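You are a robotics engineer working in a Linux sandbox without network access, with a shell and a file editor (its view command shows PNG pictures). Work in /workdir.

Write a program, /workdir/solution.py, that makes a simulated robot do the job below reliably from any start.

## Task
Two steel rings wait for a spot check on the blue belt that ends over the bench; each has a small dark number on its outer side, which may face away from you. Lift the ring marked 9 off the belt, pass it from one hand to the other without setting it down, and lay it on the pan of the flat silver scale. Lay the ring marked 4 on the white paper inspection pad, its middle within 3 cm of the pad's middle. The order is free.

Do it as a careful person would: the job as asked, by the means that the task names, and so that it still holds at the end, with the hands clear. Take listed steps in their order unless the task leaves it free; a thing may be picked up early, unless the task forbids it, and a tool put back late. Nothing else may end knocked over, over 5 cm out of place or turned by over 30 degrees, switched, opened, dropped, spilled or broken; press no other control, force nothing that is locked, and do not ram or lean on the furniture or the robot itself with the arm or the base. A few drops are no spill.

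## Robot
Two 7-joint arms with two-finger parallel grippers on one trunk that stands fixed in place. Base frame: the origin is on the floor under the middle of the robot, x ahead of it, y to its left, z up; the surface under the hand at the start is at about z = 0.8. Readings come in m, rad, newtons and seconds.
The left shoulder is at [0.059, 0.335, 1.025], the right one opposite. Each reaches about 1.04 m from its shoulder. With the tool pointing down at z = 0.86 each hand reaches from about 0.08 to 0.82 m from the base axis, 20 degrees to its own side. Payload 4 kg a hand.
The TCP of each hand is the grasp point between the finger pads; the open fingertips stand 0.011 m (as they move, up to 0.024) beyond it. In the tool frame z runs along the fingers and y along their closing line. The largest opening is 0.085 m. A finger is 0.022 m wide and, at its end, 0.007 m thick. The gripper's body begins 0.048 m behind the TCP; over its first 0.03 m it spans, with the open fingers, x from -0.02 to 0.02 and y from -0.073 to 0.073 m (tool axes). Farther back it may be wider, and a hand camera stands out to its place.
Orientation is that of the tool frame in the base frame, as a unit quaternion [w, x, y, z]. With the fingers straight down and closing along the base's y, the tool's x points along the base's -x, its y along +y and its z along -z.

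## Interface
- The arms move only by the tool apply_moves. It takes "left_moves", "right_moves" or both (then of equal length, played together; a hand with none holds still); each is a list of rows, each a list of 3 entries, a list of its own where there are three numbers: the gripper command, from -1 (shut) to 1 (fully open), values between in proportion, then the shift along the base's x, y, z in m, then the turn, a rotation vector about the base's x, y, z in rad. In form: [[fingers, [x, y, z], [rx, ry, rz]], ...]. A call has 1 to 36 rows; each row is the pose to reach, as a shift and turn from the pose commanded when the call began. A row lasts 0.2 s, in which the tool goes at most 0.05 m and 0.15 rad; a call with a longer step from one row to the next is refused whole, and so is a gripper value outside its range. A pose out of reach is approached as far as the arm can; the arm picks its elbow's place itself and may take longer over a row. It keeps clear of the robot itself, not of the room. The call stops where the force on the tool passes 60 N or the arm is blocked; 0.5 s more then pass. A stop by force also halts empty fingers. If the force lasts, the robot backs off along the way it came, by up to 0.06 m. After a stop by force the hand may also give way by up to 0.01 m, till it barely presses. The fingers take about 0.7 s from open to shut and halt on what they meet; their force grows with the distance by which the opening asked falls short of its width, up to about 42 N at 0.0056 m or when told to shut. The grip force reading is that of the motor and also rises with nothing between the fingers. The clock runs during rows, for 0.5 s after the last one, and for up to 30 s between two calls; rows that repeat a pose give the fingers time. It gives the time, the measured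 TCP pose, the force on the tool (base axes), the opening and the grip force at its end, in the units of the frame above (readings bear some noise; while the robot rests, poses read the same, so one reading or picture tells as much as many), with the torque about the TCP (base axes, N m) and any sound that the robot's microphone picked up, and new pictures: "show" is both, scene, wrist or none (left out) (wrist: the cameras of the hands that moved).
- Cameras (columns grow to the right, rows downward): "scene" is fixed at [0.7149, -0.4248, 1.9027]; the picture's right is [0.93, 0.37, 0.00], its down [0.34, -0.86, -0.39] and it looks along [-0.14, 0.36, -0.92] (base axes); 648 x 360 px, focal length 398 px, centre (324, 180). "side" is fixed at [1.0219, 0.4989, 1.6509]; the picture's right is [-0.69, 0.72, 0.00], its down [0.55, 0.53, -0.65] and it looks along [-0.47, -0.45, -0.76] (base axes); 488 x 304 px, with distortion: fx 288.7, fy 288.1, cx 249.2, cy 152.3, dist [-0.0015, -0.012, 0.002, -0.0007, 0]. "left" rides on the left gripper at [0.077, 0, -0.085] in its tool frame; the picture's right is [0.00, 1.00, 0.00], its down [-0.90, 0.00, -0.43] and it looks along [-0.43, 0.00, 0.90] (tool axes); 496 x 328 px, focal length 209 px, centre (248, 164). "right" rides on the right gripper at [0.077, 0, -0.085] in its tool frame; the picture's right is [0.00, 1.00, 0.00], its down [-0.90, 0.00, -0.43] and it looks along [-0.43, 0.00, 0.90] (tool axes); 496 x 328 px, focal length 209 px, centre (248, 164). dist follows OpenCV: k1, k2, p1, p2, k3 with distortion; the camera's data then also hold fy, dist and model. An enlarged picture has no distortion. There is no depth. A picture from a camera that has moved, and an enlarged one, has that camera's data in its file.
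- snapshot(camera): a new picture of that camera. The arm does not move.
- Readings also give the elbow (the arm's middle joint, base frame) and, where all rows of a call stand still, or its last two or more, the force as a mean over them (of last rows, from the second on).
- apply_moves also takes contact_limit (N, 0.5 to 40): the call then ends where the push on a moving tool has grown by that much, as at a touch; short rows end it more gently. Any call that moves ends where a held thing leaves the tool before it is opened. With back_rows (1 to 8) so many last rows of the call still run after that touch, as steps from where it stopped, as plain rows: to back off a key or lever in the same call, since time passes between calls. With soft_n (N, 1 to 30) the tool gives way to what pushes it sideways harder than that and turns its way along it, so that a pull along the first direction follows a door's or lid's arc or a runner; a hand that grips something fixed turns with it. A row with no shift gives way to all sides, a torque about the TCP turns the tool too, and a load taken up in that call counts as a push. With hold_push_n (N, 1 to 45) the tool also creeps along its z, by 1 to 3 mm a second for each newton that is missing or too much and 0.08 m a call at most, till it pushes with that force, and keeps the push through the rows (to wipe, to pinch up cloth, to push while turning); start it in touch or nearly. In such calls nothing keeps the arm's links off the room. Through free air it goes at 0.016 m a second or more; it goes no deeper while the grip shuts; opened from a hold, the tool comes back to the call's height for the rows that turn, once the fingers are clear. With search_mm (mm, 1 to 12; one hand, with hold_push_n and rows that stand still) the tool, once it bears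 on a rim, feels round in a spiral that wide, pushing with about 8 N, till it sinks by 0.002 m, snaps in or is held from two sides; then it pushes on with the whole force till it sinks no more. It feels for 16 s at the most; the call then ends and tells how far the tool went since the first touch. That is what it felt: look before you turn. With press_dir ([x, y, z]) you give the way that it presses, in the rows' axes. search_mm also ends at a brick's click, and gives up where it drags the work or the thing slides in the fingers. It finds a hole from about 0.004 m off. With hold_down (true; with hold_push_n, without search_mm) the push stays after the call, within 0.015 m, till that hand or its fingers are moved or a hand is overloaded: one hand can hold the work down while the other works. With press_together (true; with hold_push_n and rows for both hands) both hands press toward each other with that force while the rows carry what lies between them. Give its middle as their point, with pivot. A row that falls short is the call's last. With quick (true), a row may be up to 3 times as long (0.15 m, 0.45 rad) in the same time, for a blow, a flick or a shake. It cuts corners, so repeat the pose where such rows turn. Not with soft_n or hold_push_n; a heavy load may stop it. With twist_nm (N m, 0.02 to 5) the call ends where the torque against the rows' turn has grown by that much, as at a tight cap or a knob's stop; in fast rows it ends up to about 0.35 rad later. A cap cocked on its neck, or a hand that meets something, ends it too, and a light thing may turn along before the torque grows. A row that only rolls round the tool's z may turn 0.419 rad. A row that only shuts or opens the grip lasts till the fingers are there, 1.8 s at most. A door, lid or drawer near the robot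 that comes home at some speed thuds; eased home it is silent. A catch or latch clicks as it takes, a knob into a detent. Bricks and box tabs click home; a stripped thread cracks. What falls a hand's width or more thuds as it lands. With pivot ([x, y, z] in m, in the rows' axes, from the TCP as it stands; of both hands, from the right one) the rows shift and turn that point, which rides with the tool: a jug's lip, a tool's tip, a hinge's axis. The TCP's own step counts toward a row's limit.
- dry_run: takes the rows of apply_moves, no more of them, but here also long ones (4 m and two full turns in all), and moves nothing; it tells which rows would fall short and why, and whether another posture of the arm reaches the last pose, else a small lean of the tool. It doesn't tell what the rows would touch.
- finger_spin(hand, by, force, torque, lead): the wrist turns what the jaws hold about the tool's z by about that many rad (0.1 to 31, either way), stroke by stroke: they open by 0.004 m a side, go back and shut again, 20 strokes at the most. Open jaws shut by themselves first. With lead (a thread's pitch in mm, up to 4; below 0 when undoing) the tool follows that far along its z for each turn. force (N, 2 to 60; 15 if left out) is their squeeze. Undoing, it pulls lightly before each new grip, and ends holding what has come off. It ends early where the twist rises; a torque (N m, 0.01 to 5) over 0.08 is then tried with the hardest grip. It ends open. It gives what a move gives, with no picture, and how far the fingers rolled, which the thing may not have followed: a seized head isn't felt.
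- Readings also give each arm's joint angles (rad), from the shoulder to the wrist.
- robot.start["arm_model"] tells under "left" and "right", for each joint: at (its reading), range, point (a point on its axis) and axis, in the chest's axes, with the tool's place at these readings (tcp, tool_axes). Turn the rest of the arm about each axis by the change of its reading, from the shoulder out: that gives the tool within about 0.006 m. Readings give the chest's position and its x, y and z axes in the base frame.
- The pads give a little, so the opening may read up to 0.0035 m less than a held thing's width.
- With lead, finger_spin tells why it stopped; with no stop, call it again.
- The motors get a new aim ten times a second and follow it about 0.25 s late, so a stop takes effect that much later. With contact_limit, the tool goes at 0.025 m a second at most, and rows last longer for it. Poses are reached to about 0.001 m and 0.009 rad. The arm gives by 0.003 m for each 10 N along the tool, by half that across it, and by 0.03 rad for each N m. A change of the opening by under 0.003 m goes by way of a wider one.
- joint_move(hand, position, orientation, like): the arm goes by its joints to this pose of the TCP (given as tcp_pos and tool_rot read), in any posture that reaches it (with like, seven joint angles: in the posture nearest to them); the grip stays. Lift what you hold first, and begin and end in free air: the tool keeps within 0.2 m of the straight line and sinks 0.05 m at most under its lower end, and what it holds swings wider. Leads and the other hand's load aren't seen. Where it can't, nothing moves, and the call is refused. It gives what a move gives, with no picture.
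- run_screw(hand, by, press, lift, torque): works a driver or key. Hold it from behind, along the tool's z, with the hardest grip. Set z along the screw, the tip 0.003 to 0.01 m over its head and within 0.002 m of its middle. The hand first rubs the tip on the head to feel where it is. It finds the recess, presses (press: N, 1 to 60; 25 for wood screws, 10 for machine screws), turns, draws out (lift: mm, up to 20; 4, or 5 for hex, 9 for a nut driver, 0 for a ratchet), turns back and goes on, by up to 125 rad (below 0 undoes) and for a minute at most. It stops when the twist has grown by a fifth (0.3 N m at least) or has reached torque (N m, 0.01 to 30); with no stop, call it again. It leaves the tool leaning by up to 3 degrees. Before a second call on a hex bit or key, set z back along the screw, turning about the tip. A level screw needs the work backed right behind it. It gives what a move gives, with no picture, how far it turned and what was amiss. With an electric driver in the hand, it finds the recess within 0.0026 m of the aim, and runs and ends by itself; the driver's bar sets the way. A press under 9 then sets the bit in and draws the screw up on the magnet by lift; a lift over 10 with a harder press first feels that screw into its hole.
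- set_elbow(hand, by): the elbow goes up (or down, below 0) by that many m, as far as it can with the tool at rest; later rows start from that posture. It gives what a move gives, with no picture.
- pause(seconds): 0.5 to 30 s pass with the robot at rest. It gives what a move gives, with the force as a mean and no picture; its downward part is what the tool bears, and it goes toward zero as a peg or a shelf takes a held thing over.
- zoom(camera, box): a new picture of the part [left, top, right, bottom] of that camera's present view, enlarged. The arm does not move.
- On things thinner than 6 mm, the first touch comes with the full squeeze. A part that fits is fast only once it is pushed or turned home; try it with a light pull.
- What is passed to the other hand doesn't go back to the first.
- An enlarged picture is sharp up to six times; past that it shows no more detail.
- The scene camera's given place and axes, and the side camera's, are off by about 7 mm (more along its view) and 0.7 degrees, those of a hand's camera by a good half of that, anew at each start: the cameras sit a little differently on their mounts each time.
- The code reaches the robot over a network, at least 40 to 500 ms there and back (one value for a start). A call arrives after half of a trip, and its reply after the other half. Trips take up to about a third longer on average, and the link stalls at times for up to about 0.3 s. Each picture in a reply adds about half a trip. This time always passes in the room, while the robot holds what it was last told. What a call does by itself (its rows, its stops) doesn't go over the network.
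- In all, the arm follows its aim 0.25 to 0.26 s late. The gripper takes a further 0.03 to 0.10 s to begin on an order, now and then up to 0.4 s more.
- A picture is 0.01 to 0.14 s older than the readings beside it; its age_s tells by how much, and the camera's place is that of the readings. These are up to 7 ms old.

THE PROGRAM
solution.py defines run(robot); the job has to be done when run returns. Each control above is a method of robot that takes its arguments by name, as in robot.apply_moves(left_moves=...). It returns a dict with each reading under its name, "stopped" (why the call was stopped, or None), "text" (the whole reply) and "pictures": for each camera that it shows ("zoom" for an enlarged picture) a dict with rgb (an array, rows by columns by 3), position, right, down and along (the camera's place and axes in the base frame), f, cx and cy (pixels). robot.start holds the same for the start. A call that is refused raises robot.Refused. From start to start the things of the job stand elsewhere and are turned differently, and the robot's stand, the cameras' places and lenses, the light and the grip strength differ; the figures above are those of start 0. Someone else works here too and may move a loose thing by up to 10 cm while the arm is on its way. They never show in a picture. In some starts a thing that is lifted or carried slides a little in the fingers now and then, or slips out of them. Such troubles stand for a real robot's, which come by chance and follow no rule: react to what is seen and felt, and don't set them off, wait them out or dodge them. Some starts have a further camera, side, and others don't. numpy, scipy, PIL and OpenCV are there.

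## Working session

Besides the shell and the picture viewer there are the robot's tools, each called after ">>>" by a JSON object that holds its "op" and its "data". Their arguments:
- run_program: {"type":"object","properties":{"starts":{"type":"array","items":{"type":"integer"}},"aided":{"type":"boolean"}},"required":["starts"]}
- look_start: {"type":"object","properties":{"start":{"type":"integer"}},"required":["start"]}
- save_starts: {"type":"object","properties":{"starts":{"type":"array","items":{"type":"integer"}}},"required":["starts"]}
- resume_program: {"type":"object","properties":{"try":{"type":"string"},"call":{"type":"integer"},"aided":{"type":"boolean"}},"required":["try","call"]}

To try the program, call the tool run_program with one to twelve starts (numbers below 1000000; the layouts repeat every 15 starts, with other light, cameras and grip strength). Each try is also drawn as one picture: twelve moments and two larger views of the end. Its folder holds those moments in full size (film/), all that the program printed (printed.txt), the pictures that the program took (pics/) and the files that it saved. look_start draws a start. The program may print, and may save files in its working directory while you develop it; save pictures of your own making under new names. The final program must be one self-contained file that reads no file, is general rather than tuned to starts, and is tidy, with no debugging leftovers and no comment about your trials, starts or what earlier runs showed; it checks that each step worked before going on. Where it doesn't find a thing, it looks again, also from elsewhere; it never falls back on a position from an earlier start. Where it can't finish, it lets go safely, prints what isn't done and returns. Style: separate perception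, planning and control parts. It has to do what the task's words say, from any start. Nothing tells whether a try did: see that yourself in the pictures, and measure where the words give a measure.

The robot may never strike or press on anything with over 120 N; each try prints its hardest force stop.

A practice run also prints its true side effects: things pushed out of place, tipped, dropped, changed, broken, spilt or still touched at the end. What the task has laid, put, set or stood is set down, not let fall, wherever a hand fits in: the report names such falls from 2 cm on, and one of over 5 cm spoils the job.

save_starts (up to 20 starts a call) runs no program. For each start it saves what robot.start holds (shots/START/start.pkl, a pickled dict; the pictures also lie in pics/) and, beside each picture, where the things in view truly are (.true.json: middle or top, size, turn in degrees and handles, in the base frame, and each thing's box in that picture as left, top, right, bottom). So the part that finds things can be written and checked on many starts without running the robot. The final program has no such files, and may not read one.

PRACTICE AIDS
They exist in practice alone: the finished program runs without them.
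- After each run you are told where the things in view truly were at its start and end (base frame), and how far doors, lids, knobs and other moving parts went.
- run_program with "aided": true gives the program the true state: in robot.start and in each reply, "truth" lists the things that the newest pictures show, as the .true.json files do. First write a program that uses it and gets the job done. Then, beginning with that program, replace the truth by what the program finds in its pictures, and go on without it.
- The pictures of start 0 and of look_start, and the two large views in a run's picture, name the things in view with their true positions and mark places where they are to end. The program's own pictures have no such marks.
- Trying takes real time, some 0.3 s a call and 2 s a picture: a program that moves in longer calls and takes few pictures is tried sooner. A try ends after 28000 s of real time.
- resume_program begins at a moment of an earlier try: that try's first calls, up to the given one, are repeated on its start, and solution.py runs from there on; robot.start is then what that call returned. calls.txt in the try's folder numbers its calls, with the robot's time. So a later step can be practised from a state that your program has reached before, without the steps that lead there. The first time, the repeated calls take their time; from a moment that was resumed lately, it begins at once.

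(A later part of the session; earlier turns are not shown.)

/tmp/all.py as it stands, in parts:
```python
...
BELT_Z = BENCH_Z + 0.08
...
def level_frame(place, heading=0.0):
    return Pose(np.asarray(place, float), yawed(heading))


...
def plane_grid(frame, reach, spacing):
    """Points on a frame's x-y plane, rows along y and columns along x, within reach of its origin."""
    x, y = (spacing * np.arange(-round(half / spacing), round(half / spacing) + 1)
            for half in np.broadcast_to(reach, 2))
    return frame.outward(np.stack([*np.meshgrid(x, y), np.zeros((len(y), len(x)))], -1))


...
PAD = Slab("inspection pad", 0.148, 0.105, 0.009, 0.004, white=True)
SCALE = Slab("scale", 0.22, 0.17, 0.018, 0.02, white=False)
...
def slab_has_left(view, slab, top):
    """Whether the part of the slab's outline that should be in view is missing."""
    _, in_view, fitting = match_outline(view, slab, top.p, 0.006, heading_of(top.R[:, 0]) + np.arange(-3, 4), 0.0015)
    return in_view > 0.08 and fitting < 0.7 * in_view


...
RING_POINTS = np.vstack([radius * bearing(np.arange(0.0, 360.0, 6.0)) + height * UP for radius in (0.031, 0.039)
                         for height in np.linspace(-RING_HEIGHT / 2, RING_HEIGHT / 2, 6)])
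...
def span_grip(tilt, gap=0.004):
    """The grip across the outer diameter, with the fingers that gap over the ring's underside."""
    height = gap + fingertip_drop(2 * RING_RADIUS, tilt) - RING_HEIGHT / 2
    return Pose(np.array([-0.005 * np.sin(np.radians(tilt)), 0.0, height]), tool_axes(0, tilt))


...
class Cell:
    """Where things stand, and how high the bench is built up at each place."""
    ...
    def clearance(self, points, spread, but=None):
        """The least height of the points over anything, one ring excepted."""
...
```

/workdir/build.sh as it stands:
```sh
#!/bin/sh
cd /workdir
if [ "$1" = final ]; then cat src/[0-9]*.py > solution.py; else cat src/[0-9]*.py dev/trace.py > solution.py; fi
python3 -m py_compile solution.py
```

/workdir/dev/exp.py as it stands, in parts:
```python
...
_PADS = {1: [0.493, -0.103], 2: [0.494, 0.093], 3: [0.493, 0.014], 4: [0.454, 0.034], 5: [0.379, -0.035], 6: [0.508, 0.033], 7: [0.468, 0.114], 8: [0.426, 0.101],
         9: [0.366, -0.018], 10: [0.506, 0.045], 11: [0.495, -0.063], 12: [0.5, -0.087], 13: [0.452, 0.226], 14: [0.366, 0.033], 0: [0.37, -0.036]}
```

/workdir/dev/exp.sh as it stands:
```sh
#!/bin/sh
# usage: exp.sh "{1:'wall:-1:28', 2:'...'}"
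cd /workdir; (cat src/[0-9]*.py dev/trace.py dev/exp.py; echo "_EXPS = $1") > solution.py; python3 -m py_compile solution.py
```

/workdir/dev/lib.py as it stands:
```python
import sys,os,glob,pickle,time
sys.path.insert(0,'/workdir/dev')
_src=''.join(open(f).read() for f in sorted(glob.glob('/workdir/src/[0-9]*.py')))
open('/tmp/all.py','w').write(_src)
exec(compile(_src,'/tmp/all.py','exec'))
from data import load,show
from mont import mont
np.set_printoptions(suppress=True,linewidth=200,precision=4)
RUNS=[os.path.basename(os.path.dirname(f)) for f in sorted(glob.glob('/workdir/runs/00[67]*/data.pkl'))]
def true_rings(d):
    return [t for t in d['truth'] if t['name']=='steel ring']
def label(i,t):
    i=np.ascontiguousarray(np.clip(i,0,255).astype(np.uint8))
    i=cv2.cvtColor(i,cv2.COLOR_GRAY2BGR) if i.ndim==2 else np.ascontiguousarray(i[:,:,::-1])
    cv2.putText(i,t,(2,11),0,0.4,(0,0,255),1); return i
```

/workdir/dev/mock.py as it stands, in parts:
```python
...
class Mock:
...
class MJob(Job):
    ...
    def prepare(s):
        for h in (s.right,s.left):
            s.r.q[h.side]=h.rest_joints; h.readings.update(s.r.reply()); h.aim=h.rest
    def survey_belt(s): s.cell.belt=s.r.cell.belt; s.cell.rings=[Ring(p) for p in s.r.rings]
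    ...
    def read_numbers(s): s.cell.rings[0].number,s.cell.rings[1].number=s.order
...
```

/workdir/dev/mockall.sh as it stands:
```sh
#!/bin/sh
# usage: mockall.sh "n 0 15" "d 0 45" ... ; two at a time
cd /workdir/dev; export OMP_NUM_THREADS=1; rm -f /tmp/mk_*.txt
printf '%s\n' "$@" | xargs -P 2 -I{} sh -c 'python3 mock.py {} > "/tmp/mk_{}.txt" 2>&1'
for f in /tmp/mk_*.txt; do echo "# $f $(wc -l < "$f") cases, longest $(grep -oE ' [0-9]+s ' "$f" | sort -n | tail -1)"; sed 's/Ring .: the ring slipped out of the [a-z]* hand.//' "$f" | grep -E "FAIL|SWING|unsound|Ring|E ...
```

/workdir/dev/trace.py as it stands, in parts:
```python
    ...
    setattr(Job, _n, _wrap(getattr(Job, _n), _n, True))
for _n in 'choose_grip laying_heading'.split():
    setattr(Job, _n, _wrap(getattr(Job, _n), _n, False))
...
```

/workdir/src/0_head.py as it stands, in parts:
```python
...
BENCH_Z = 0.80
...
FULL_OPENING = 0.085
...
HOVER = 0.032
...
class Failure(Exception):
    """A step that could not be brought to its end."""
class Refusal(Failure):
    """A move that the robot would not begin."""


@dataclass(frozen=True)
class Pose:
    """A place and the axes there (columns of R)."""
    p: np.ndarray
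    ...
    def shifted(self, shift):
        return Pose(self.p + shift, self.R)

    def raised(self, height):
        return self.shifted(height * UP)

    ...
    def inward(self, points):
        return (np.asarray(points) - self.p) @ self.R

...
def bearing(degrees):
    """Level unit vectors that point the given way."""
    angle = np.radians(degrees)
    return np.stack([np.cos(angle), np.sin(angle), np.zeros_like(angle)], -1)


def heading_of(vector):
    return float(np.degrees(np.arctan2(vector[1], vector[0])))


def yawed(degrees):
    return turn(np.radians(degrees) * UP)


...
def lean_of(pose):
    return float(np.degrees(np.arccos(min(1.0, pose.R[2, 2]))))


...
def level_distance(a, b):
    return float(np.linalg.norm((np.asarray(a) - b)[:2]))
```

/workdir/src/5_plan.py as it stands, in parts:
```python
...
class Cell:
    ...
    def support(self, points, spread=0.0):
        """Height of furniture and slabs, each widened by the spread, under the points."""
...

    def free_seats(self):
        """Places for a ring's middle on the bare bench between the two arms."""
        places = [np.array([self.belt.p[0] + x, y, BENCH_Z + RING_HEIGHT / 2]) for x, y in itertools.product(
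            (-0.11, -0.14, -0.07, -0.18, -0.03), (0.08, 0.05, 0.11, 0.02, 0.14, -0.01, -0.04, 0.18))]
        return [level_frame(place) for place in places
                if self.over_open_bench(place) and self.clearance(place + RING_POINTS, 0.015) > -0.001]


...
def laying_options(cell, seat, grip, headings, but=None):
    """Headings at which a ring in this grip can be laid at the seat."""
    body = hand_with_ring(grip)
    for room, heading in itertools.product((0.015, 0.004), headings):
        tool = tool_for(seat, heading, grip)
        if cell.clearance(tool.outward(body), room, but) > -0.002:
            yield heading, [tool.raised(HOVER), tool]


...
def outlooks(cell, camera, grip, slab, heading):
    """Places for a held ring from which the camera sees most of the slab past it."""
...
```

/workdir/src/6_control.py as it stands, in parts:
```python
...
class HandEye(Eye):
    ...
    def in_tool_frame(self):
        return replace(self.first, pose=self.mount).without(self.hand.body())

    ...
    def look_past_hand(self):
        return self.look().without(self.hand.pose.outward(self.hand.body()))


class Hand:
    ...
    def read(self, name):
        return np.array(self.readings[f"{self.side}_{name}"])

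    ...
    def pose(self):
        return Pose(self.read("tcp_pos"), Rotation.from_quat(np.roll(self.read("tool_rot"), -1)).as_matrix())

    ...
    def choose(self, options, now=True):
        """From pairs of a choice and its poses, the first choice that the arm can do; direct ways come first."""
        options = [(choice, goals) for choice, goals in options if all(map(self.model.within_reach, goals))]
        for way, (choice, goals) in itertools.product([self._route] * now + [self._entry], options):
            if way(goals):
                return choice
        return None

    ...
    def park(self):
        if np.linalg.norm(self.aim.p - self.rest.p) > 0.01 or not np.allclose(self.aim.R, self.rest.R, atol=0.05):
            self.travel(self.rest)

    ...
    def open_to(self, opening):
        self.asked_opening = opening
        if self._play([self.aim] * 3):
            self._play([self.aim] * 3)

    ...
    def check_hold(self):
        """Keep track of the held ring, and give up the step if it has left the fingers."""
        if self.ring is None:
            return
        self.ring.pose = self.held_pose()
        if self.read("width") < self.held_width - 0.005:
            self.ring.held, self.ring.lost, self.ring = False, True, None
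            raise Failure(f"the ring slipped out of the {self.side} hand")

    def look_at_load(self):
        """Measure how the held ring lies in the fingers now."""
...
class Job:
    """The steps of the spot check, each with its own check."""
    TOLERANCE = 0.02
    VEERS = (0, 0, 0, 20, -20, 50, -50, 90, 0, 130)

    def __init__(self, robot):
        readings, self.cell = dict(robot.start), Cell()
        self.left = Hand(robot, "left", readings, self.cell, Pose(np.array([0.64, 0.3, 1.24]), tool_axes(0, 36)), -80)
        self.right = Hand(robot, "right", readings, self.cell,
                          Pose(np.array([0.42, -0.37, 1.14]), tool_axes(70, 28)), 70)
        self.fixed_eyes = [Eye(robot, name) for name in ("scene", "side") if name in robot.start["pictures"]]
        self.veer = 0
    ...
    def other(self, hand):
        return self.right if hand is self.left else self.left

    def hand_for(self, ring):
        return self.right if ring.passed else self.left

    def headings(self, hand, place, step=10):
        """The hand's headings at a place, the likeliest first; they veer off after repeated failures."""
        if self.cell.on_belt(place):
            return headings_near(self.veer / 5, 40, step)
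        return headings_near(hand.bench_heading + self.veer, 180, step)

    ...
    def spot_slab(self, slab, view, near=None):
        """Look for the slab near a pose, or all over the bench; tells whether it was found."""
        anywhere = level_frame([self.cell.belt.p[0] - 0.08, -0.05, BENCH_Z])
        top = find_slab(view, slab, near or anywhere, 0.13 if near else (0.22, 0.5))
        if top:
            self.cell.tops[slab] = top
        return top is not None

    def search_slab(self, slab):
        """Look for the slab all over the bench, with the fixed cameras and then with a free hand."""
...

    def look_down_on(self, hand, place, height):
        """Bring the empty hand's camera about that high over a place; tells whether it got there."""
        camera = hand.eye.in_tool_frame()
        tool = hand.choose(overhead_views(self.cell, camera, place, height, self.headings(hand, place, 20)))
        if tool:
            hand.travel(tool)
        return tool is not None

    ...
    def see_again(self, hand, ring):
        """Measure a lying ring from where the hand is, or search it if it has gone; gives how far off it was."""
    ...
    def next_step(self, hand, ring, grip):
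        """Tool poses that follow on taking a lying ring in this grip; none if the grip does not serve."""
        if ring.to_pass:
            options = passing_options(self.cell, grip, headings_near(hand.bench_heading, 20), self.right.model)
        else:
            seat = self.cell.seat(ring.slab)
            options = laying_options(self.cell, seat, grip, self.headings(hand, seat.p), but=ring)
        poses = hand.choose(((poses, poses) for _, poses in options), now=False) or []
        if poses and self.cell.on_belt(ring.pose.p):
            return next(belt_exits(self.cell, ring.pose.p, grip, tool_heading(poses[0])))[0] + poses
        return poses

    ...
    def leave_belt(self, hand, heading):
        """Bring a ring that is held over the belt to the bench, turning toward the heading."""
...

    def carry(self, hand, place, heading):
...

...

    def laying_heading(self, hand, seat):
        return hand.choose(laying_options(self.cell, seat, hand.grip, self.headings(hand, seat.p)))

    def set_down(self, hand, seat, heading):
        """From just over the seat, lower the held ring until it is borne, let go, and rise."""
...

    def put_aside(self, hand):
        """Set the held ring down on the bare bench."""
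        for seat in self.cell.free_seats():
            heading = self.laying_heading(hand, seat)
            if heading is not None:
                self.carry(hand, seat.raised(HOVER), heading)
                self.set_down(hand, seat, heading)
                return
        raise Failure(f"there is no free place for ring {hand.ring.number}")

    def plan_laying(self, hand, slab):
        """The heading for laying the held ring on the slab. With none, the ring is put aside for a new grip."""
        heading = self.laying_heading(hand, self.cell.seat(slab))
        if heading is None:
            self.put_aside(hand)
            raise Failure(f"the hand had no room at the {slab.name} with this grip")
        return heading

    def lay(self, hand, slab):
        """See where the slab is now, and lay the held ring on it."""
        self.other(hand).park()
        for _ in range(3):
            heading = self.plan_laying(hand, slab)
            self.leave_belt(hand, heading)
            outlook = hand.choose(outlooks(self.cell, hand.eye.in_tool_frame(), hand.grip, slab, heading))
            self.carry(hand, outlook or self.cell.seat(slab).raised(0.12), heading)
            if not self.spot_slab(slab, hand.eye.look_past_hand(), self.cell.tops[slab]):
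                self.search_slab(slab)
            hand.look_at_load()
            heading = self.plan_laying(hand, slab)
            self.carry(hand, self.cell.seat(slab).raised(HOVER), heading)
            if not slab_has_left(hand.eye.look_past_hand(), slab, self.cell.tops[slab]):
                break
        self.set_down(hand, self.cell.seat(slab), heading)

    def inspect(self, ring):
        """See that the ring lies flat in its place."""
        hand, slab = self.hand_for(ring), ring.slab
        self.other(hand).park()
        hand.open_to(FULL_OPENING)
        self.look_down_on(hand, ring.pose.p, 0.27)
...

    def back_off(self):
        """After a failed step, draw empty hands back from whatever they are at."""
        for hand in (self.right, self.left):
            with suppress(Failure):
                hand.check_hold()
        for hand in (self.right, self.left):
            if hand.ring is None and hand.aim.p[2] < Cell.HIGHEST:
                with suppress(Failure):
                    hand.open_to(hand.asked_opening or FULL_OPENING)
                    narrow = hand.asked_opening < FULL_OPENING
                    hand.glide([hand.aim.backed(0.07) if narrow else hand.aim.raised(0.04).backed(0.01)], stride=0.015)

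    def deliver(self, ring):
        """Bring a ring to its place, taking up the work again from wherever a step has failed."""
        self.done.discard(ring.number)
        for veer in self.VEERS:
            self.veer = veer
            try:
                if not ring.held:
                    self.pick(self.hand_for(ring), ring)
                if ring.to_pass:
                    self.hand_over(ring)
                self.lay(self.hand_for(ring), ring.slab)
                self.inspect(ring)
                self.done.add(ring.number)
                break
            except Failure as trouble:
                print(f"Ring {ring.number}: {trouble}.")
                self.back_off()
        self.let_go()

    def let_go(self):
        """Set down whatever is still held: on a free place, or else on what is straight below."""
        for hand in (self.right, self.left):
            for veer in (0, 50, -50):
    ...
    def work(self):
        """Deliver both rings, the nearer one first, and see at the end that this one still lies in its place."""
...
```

View /workdir/runs/021_start73/film.png

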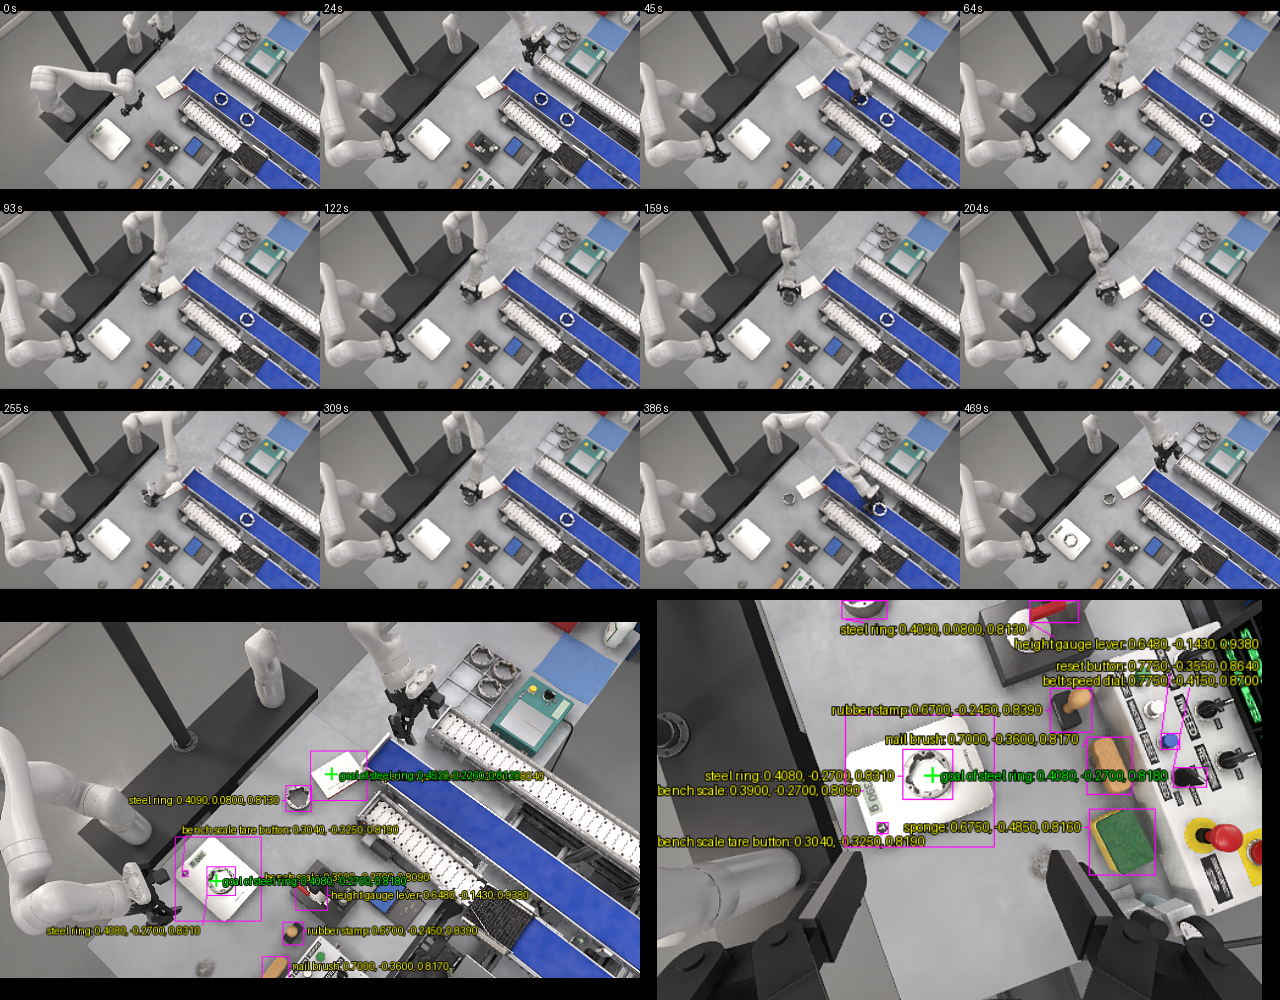

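```bash
cd /workdir && mkdir -p backup/v2 && cp src/*.py backup/v2/ && python3 - <<'E'
def sub(path, old, new):
    s=open(path).read()
    assert s.count(old)==1,(path,old,s.count(old))
    open(path,'w').write(s.replace(old,new))
sub('src/0_head.py','''    """A move that the robot would not begin."""
''','''    """A move that the robot would not begin."""


class Slip(Failure):
    """A ring has left the fingers."""
''')
p='src/5_plan.py'
sub(p,'''    def free_seats(self):''','''    def seats(self, slab):
        """That place and, where something tall stands close by, places a little farther from it."""
        middle = self.seat(slab)
        around = plane_grid(middle, 0.13, 0.005).reshape(-1, 3)
        ways = middle.p - around[self.support(around) > BENCH_Z + 0.04]
        if len(ways) == 0:
            return [middle]
        away = bearing(heading_of(ways[np.linalg.norm(ways, axis=1).argmin()]))
        return [middle.shifted(distance * away) for distance in (0.0, 0.008, 0.016)]

    def free_seats(self):''')
sub(p,'''    """Headings at which a ring in this grip can be laid at the seat."""''','''    """Headings at which a ring in this grip can be laid at the seat."""''')
c='src/6_control.py'
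sub(c,'''raise Failure(f"the ring slipped out of the {self.side} hand")''','''raise Slip(f"it slipped out of the {self.side} hand")''')
sub(c,'''    TOLERANCE = 0.02
''','''    TOLERANCE = 0.023
    MOST_SLIPS = 20
''')
sub(c,'''    def look_down_on(self, hand, place, height):''','''    def see_slab_again(self, hand, slab):
        """Measure the slab from where the hand is, or search it if it has gone."""
        if not self.spot_slab(slab, hand.eye.look_past_hand(), self.cell.tops[slab]):
            self.search_slab(slab)

    def look_down_on(self, hand, place, height):''')
sub(c,'''            seat = self.cell.seat(ring.slab)
            options = laying_options(self.cell, seat, grip, self.headings(hand, seat.p), but=ring)
''','''            options = (option for seat in self.cell.seats(ring.slab)
                       for option in laying_options(self.cell, seat, grip, self.headings(hand, seat.p), but=ring))
''')
sub(c,'''    def laying_heading(self, hand, seat):
        return hand.choose(laying_options(self.cell, seat, hand.grip, self.headings(hand, seat.p)))
''','''    def choose_seat(self, hand, seats):
        """The first of the seats at which the held ring can be laid, and the heading for it; or None."""
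        for seat in seats:
            heading = hand.choose(laying_options(self.cell, seat, hand.grip, self.headings(hand, seat.p)))
            if heading is not None:
                return seat, heading
        return None
''')
s=open(c).read(); i=s.index('    def put_aside('); j=s.index('    def back_off(')
s=s[:i]+'''    def put_aside(self, hand):
        """Set the held ring down on the bare bench."""
        choice = self.choose_seat(hand, self.cell.free_seats())
        if choice is None:
            raise Failure(f"there is no free place for ring {hand.ring.number}")
        seat, heading = choice
        self.carry(hand, seat.raised(HOVER), heading)
        self.set_down(hand, seat, heading)

    def plan_laying(self, hand, slab):
        """Seat and heading for laying the held ring on the slab.

        With none, the ring is put aside for a new grip, and the slab is measured from close by.
        """
        choice = self.choose_seat(hand, self.cell.seats(slab))
        if choice is None:
            self.put_aside(hand)
            hand.open_to(FULL_OPENING)
            self.look_down_on(hand, self.cell.seat(slab).p, 0.27)
            self.see_slab_again(hand, slab)
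            raise Failure(f"the hand had no room at the {slab.name} with this grip")
        return choice

    def lay(self, hand, slab):
        """See where the slab is now, and lay the held ring on it."""
        self.other(hand).park()
        for _ in range(3):
            seat, heading = self.plan_laying(hand, slab)
            self.leave_belt(hand, heading)
            outlook = hand.choose(outlooks(self.cell, hand.eye.in_tool_frame(), hand.grip, slab, heading))
            self.carry(hand, outlook or seat.raised(0.12), heading)
            self.see_slab_again(hand, slab)
            hand.look_at_load()
            seat, heading = self.plan_laying(hand, slab)
            self.carry(hand, seat.raised(HOVER), heading)
            if not slab_has_left(hand.eye.look_past_hand(), slab, self.cell.tops[slab]):
                break
        self.set_down(hand, seat, heading)

    def inspect(self, ring):
        """See that the ring lies flat in its place."""
        hand, slab = self.hand_for(ring), ring.slab
        self.other(hand).park()
        hand.open_to(FULL_OPENING)
        self.look_down_on(hand, ring.pose.p, 0.27)
        self.see_slab_again(hand, slab)
        self.see_again(hand, ring)
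        offset = level_distance(ring.pose.p, self.cell.seat(slab).p)
        if offset > self.TOLERANCE or lean_of(ring.pose) > 5:
            raise Failure(f"it lies {100 * offset:.1f} cm off its place and leans by {lean_of(ring.pose):.0f} degrees")

'''+s[j:]
open(c,'w').write(s)
sub(c,'''        for veer in self.VEERS:
            self.veer = veer
            try:
''','''        setbacks = slips = 0
        while setbacks < len(self.VEERS) and slips < self.MOST_SLIPS:
            self.veer = self.VEERS[setbacks]
            try:
''')
sub(c,'''                print(f"Ring {ring.number}: {trouble}.")
                self.back_off()
''','''                print(f"Ring {ring.number}: {trouble}.")
                if isinstance(trouble, Slip):
                    slips += 1
                else:
                    setbacks += 1
                self.back_off()
''')
sub('dev/trace.py',"'choose_grip laying_heading'","'choose_grip choose_seat'")
sub('dev/mockall.sh',"the ring slipped out","it slipped out")
E
cd dev && cat > cramped.py <<'E'
from mock import *
def case(n,true_shift,err,turn_=0):
    r=Mock(n,np.random.default_rng(0)); t=r.cell.tops[PAD]; r.cell.tops[PAD]=Pose(t.p+true_shift,t.R@yawed(turn_))
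    j=MJob(r); j.order=(4,9); log=[]
    def search(slab): j.cell.tops[slab]=r.cell.tops[slab].shifted(err)
    j.search_slab=search
    cg=j.choose_grip
    def g(h,ring):
        o=cg(h,ring); log.append(f"{'span' if abs(o[1].p[1])<.01 else 'wall%+d'%np.sign(o[1].p[1])}{180-lean_of(o[1]):.0f}{'' if o[2] else '!'}"); return o
    j.choose_grip=g
    out=io.StringIO(); t0=time.time()
    with contextlib.redirect_stdout(out):
        try: j.work()
        except Failure as e: print('STOP',e)
    print(n,'pad in belt',r.cell.belt.inward(r.cell.tops[PAD].p)[:2].round(3),'err',err[:2].round(3),'OK' if j.done=={4,9} else 'FAIL',f'off {level_distance(r.rings[0].p,r.cell.tops[PAD].p)*1000:.0f}mm {time.time()-t0:.0f}s',log[:4],[k for k in r.notes if 'wall' not in k and 'swing' not in k][:3],out.getvalue().replace('\n',' ')[:120],flush=True)
if sys.argv[1]=='a':
    for a in range(0,360,45): case(13,np.zeros(3),0.021*bearing(float(a)))
    for a in (0,45,90): case(13,np.zeros(3),0.035*bearing(float(a)))
else:
    for sh in ((0.01,0.01),(0.015,0.015),(0.02,0.0),(0.0,0.04),(0.0,0.1),(-0.01,0.1),(0.05,-0.03),(0.07,-0.05),(0.09,-0.08)):
        case(13,np.array([*sh,0]),0.015*bearing(45.))
E
export OMP_NUM_THREADS=1; (timeout 550 python3 cramped.py a > /tmp/c1.txt 2>&1 & sleep 3; timeout 545 python3 cramped.py b > /tmp/c2.txt 2>&1; wait); cat /tmp/c1.txt /tmp/c2.txt | cut -c1-260
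```

```text
13 pad in belt [-0.07  -0.114] err [0.021 0.   ] OK off 0mm 6s ['span25', 'span53'] [] 
13 pad in belt [-0.07  -0.114] err [0.015 0.015] OK off 0mm 6s ['span25', 'span53'] [] 
13 pad in belt [-0.07  -0.114] err [0.    0.021] OK off 0mm 7s ['span25', 'span53'] [] 
13 pad in belt [-0.07  -0.114] err [-0.015  0.015] OK off 0mm 7s ['span25', 'span53'] [] 
13 pad in belt [-0.07  -0.114] err [-0.021  0.   ] OK off 0mm 7s ['span25', 'span53'] [] 
13 pad in belt [-0.07  -0.114] err [-0.015 -0.015] OK off 0mm 7s ['span25', 'span53'] [] 
13 pad in belt [-0.07  -0.114] err [-0.    -0.021] OK off 0mm 5s ['span25', 'span53'] [] 
13 pad in belt [-0.07  -0.114] err [ 0.015 -0.015] OK off 0mm 6s ['span25', 'span53'] [] 
13 pad in belt [-0.07  -0.114] err [0.035 0.   ] OK off 0mm 6s ['span25', 'span53'] [] 
13 pad in belt [-0.07  -0.114] err [0.025 0.025] OK off 0mm 6s ['span25', 'span53'] [] 
13 pad in belt [-0.07  -0.114] err [0.    0.035] OK off 0mm 6s ['span25', 'span53'] [] 
13 pad in belt [-0.06  -0.104] err [0.011 0.011] OK off 0mm 6s ['span25', 'span53'] [] 
13 pad in belt [-0.055 -0.099] err [0.011 0.011] OK off 0mm 7s ['span25', 'span53'] [] 
13 pad in belt [-0.05  -0.114] err [0.011 0.011] OK off 0mm 7s ['span25', 'span53'] [] 
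13 pad in belt [-0.07  -0.074] err [0.011 0.011] OK off 0mm 7s ['span25', 'span53'] [] 
13 pad in belt [-0.07  -0.014] err [0.011 0.011] OK off 0mm 7s ['span25', 'span53'] [] 
13 pad in belt [-0.08  -0.014] err [0.011 0.011] OK off 0mm 6s ['span25', 'span53'] [] 
13 pad in belt [-0.02  -0.144] err [0.011 0.011] OK off 0mm 6s ['span25', 'span53'] [] 
13 pad in belt [ 0.    -0.164] err [0.011 0.011] OK off 0mm 6s ['span25', 'span53'] [] 
13 pad in belt [ 0.02  -0.194] err [0.011 0.011] OK off 0mm 6s ['span25', 'span53'] [] 
```

```bash
cd /workdir/dev && cat > r73b.py <<'E'
from mock import *
r=Mock(13,np.random.default_rng(0)); j=MJob(r); j.order=(4,9); j.prepare(); j.survey_belt(); j.read_numbers()
print('mock belt',j.cell.belt.p)
j.cell.tops[SCALE]=r.cell.tops[SCALE]
for belt in ([0.52,0.3435],[0.522,0.34],[0.52,0.34]):
  j.cell.belt=level_frame([*belt,BELT_Z])
  for pad in ([0.467,0.2395],[0.467,0.241],[0.462,0.236],[0.452,0.226]):
    j.cell.tops[PAD]=level_frame([*pad,0.809],73); out=[]
    for seat in j.cell.seats(PAD):
        o=[h for h,_ in laying_options(j.cell,seat,span_grip(25),j.headings(j.left,seat.p))]
        out.append((round(j.cell.clearance(seat.p+RING_POINTS,0.004),3),len(o),j.left.choose(laying_options(j.cell,seat,span_grip(25),j.headings(j.left,seat.p)),now=False)))
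    print(belt,pad,j.cell.belt.inward(j.cell.tops[PAD].p)[:2],out)
E
python3 r73b.py
```

```text
mock belt [0.522 0.34  0.88 ]
[0.52, 0.3435] [0.467, 0.2395] [-0.053 -0.104] [(0.0, 8, -10), (0.0, 15, -20), (0.0, 30, 0)]
[0.52, 0.3435] [0.467, 0.241] [-0.053  -0.1025] [(0.0, 4, 0), (0.0, 15, -20), (0.0, 26, 10)]
[0.52, 0.3435] [0.462, 0.236] [-0.058  -0.1075] [(0.0, 15, -20), (0.0, 21, 0), (0.0, 32, 10)]
[0.52, 0.3435] [0.452, 0.226] [-0.068  -0.1175] [(0.0, 31, 10), (0.0, 33, 10), (0.0, 46, 10)]
[0.522, 0.34] [0.467, 0.2395] [-0.055  -0.1005] [(0.0, 8, -10), (0.0, 15, -20), (0.0, 26, 10)]
[0.522, 0.34] [0.467, 0.241] [-0.055 -0.099] [(0.0, 4, 0), (0.0, 14, -20), (0.0, 22, 10)]
[0.522, 0.34] [0.462, 0.236] [-0.06  -0.104] [(0.0, 14, -20), (0.0, 16, -30), (0.0, 31, 10)]
[0.522, 0.34] [0.452, 0.226] [-0.07  -0.114] [(0.0, 31, 10), (0.0, 34, -30), (0.0, 41, 10)]
[0.52, 0.34] [0.467, 0.2395] [-0.053  -0.1005] [(-0.087, 0, None), (0.0, 15, -20), (0.0, 16, -30)]
[0.52, 0.34] [0.467, 0.241] [-0.053 -0.099] [(-0.087, 0, None), (0.0, 14, -20), (0.0, 16, -30)]
[0.52, 0.34] [0.462, 0.236] [-0.058 -0.104] [(0.0, 14, -20), (0.0, 16, -30), (0.0, 31, 10)]
[0.52, 0.34] [0.452, 0.226] [-0.068 -0.114] [(0.0, 31, 10), (0.0, 33, 10), (0.0, 39, 10)]
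```

```bash
cd /workdir && timeout 400 dev/mockall.sh "n 0 15" "md 0 30" "o 0 15" 2>&1 | grep -vE "wall pick" | tail -8; ./build.sh
```

```text
# /tmp/mk_md 0 30.txt 30 cases, longest  26s 
# /tmp/mk_n 0 15.txt 15 cases, longest  6s 
# /tmp/mk_o 0 15.txt 15 cases, longest  9s 
```

>>> {"op": "run_program", "data": {"starts": [73]}}

```text
start 73: the program ran to its end; ended at 175 s after 95 calls; force stops 0; side effects: none; picture: runs/022_start73/film.png
truly, at the start (base frame, m): steel ring middle [0.951, 0.326, 0.893], turned -77.0 degrees; bench scale pan top [0.408, -0.27, 0.818], turned -90.0 degrees; steel ring middle [0.763, 0.334, 0.893], turned -162.0 degrees; inspection pad middle [0.452, 0.226, 0.804], turned -107.0 degrees; height gauge lever middle [0.648, -0.143, 0.938], turned to -0.0 degrees (shut 0.0, open 60.0); gauge platen middle [0.65, -0.1, 0.838], slid to -0.0 (shut 0.0, open 0.055); height gauge middle [0.67, -0.1, 0.905], turned -90.0 degrees; bench scale middle [0.39, -0.27, 0.809], turned -90.0 degrees; height gauge zero button middle [0.735, -0.055, 0.839], slid to -0.0 (shut 0.0, open 0.004); rubber stamp middle [0.67, -0.245, 0.839], turned -90.0 degrees; bench scale tare button middle [0.304, -0.325, 0.819], slid to -0.0 (shut 0.0, open 0.002); gauge start button middle [0.775, -0.245, 0.864], slid to -0.0 (shut 0.0, open 0.004)
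truly, at the end (base frame, m): steel ring middle [0.408, -0.27, 0.831], turned -139.0 degrees; bench scale pan top [0.408, -0.27, 0.818], turned -90.0 degrees; steel ring middle [0.451, 0.226, 0.822], turned -152.0 degrees; inspection pad middle [0.452, 0.226, 0.804], turned -107.0 degrees; bench scale tare button middle [0.304, -0.325, 0.819], slid to -0.0 (shut 0.0, open 0.002); bench scale middle [0.39, -0.27, 0.809], turned -90.0 degrees; height gauge lever middle [0.648, -0.143, 0.938], turned to -0.0 degrees (shut 0.0, open 60.0); air valve middle [0.592, -0.6, 0.86], turned to 0.0 degrees (shut 0.0, open 90.0); rubber stamp middle [0.67, -0.245, 0.839], turned -90.0 degrees; nail brush middle [0.7, -0.36, 0.817], turned -88.0 degrees; sponge middle [0.675, -0.485, 0.816]; belt speed dial middle [0.775, -0.415, 0.87], turned to 60.0 degrees (shut 0.0, open 120.0)
truly, parts that move: height gauge lever turns from 0 (shut) to 60 (open) degrees: -0 at the start, -0 to -0 on the way, -0 at the end; gauge platen slides from 0 (shut) to 55 (open) mm: -0 at the start, -0 to -0 on the way, -0 at the end; height gauge zero button slides from 0 (shut) to 4 (open) mm: -0 at the start, -0 to -0 on the way, -0 at the end; bench scale tare button slides from 0 (shut) to 2 (open) mm: -0 at the start, -0 to -0 on the way, -0 at the end; gauge start button slides from 0 (shut) to 4 (open) mm: -0 at the start, -0 to -0 on the way, -0 at the end; air valve turns from 0 (shut) to 90 (open) degrees: 0 at the start, 0 to 0 on the way, 0 at the end; belt speed dial turns from 0 (shut) to 120 (open) degrees: 60 at the start, 60 to 60 on the way, 60 at the end; reset button slides from 0 (shut) to 4 (open) mm: -0 at the start, -0 to -0 on the way, -0 at the end
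Ring 9 was passed from hand to hand and laid on the scale.
Ring 4 was laid on the inspection pad.
```

```bash
cd /workdir; grep -E "find_belt|find_slab|choose_seat" runs/022_start73/trace.txt | sed -E 's/\[P\[[^>]*\] -> /… -> /' | cut -c1-210 | head -12
cat >> dev/exp.py <<'E'
_run1 = run
def run(robot):
    pads = [t for t in robot.start['truth'] if t['name'] == 'inspection pad']
    k = min(_PADS, key=lambda k: np.linalg.norm(np.array(pads[0]['centre'][:2]) - _PADS[k]))
    if 'offseat' in _EXPS[k]:
        s0 = Cell.seats
        Cell.seats = lambda c, slab: s0(c, slab)[-1:]
    _run1(robot)
E
dev/exp.sh "{13:'shift:pad:0.03:0.04', 7:'offseat'}"
```

```text
    find_belt  -> P[0.535 0.355 0.88 ]lean0.0h0 (0.0s)
    find_belt  -> P[0.52 0.34 0.88]lean0.0h0 (0.0s)
    find_slab  inspection pad P[ 0.44 -0.05  0.8 ]lean0.0h0 [0.220,0.500] -> P[0.467 0.239 0.809]lean0.0h73 (0.8s)
    find_slab  scale P[ 0.44 -0.05  0.8 ]lean0.0h0 [0.220,0.500] -> P[ 0.408 -0.259  0.818]lean0.0h0 (1.0s)
    choose_seat  left … -> [P[0.461 0.234 0.822]lean0.0h0,-20] (0.3s)
    find_slab  inspection pad P[0.467 0.239 0.809]lean0.0h73 0.130 -> P[0.451 0.226 0.809]lean0.0h74 (0.4s)
    choose_seat  left … -> [P[0.451 0.226 0.822]lean0.0h0,10] (0.2s)
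    find_slab  inspection pad P[0.451 0.226 0.809]lean0.0h74 0.130 -> P[0.451 0.226 0.809]lean0.0h73 (0.4s)
    choose_seat  right … -> [P[ 0.426 -0.259  0.831]lean0.0h0,70] (0.2s)
    find_slab  scale P[ 0.408 -0.259  0.818]lean0.0h0 0.130 -> P[ 0.389 -0.269  0.818]lean0.0h0 (0.6s)
    choose_seat  right … -> [P[ 0.407 -0.269  0.831]lean0.0h0,70] (0.1s)
    find_slab  scale P[ 0.389 -0.269  0.818]lean0.0h0 0.130 -> P[ 0.389 -0.268  0.818]lean0.0h0 (0.5s)
```

>>> {"op": "run_program", "data": {"starts": [13,7], "aided": true}}

```text
start 13: the program ran to its end; ended at 261 s after 119 calls; force stops 0; side effects: none; picture: runs/023_start13/film.png
truly, at the start (base frame, m): steel ring middle [0.951, 0.326, 0.893], turned -77.0 degrees; bench scale pan top [0.408, -0.27, 0.818], turned -90.0 degrees; steel ring middle [0.763, 0.334, 0.893], turned -162.0 degrees; inspection pad middle [0.452, 0.226, 0.804], turned -107.0 degrees; height gauge lever middle [0.648, -0.143, 0.938], turned to -0.0 degrees (shut 0.0, open 60.0); bench scale middle [0.39, -0.27, 0.809], turned -90.0 degrees; gauge platen middle [0.65, -0.1, 0.838], slid to -0.0 (shut 0.0, open 0.055); height gauge middle [0.67, -0.1, 0.905], turned -90.0 degrees; bench scale tare button middle [0.304, -0.325, 0.819], slid to -0.0 (shut 0.0, open 0.002)
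truly, at the end (base frame, m): steel ring middle [0.408, -0.268, 0.831], turned -137.0 degrees; bench scale pan top [0.408, -0.27, 0.818], turned -90.0 degrees; steel ring middle [0.45, 0.226, 0.822], turned -172.0 degrees; inspection pad middle [0.452, 0.226, 0.804], turned -107.0 degrees; bench scale tare button middle [0.304, -0.325, 0.819], slid to -0.0 (shut 0.0, open 0.002); bench scale middle [0.39, -0.27, 0.809], turned -90.0 degrees; height gauge lever middle [0.648, -0.143, 0.938], turned to -0.0 degrees (shut 0.0, open 60.0); rubber stamp middle [0.67, -0.245, 0.839], turned -90.0 degrees; nail brush middle [0.7, -0.36, 0.817], turned -88.0 degrees; sponge middle [0.675, -0.485, 0.816]; belt speed dial middle [0.775, -0.415, 0.87], turned to 60.0 degrees (shut 0.0, open 120.0); reset button middle [0.775, -0.355, 0.864], slid to -0.0 (shut 0.0, open 0.004)
truly, parts that move: height gauge lever turns from 0 (shut) to 60 (open) degrees: -0 at the start, -0 to -0 on the way, -0 at the end; gauge platen slides from 0 (shut) to 55 (open) mm: -0 at the start, -0 to -0 on the way, -0 at the end; bench scale tare button slides from 0 (shut) to 2 (open) mm: -0 at the start, -0 to -0 on the way, -0 at the end; air valve turns from 0 (shut) to 90 (open) degrees: 0 at the start, 0 to 0 on the way, 0 at the end; belt speed dial turns from 0 (shut) to 120 (open) degrees: 60 at the start, 60 to 60 on the way, 60 at the end; reset button slides from 0 (shut) to 4 (open) mm: -0 at the start, -0 to -0 on the way, -0 at the end; ramp roller turns from 0 (shut) to 360 (open) degrees: 0 at the start, 0 to 0 on the way, 0 at the end; ramp roller turns from 0 (shut) to 360 (open) degrees: 0 at the start, 0 to 0 on the way, 0 at the end
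EXP shift:pad:0.03:0.04
Ring 4: the hand had no room at the inspection pad with this grip.
Ring 9 was passed from hand to hand and laid on the scale.
Ring 4 was laid on the inspection pad.

start 7: the program ran to its end; ended at 194 s after 104 calls; force stops 0; side effects: none; picture: runs/023_start7/film.png
truly, at the start (base frame, m): steel ring middle [0.89, 0.327, 0.893], turned -27.0 degrees; bench scale pan top [0.408, -0.27, 0.818], turned -90.0 degrees; steel ring middle [0.614, 0.358, 0.893], turned 1.0 degrees; inspection pad middle [0.468, 0.114, 0.804], turned -147.0 degrees; height gauge lever middle [0.648, -0.143, 0.938], turned to -0.0 degrees (shut 0.0, open 60.0); gauge platen middle [0.65, -0.1, 0.838], slid to -0.0 (shut 0.0, open 0.055); height gauge middle [0.67, -0.1, 0.905], turned -90.0 degrees; bench scale middle [0.39, -0.27, 0.809], turned -90.0 degrees; height gauge zero button middle [0.735, -0.055, 0.839], slid to -0.0 (shut 0.0, open 0.004); rubber stamp middle [0.67, -0.245, 0.839], turned -90.0 degrees; bench scale tare button middle [0.304, -0.325, 0.819], slid to -0.0 (shut 0.0, open 0.002); gauge start button middle [0.775, -0.245, 0.864], slid to -0.0 (shut 0.0, open 0.004)
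truly, at the end (base frame, m): steel ring middle [0.407, -0.271, 0.831], turned -84.0 degrees; bench scale pan top [0.408, -0.27, 0.818], turned -90.0 degrees; steel ring middle [0.454, 0.11, 0.822], turned -74.0 degrees; inspection pad middle [0.468, 0.114, 0.804], turned -147.0 degrees; bench scale tare button middle [0.304, -0.325, 0.819], slid to -0.0 (shut 0.0, open 0.002); bench scale middle [0.39, -0.27, 0.809], turned -90.0 degrees; height gauge lever middle [0.648, -0.143, 0.938], turned to -0.0 degrees (shut 0.0, open 60.0); air valve middle [0.592, -0.6, 0.86], turned to 0.0 degrees (shut 0.0, open 90.0); rubber stamp middle [0.67, -0.245, 0.839], turned -90.0 degrees; nail brush middle [0.7, -0.36, 0.817], turned -88.0 degrees; sponge middle [0.675, -0.485, 0.816]; belt speed dial middle [0.775, -0.415, 0.87], turned to 60.0 degrees (shut 0.0, open 120.0)
truly, parts that move: height gauge lever turns from 0 (shut) to 60 (open) degrees: -0 at the start, -0 to -0 on the way, -0 at the end; gauge platen slides from 0 (shut) to 55 (open) mm: -0 at the start, -0 to -0 on the way, -0 at the end; height gauge zero button slides from 0 (shut) to 4 (open) mm: -0 at the start, -0 to -0 on the way, -0 at the end; bench scale tare button slides from 0 (shut) to 2 (open) mm: -0 at the start, -0 to -0 on the way, -0 at the end; gauge start button slides from 0 (shut) to 4 (open) mm: -0 at the start, -0 to -0 on the way, -0 at the end; air valve turns from 0 (shut) to 90 (open) degrees: 0 at the start, 0 to 0 on the way, 0 at the end; belt speed dial turns from 0 (shut) to 120 (open) degrees: 60 at the start, 60 to 60 on the way, 60 at the end; reset button slides from 0 (shut) to 4 (open) mm: -0 at the start, -0 to -0 on the way, -0 at the end
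EXP offseat
Ring 9 was passed from hand to hand and laid on the scale.
Ring 4 was laid on the inspection pad.
```

```bash
cd /workdir && ./build.sh final && grep -cE "open\(|trace|pickle|truth|EXP" solution.py; wc -l solution.py; awk 'length>120' solution.py | wc -l; python -m pyflakes solution.py; cp solution.py backup/final_v3.py; md5sum solution.py; cat build.sh
```

```text
0
1564 solution.py
0
a5c452d1dc1582422b2e922486c6ceaa  solution.py
#!/bin/sh
cd /workdir
if [ "$1" = final ]; then cat src/[0-9]*.py > solution.py; else cat src/[0-9]*.py dev/trace.py > solution.py; fi
python3 -m py_compile solution.py
python3.13: No module named pyflakes
```

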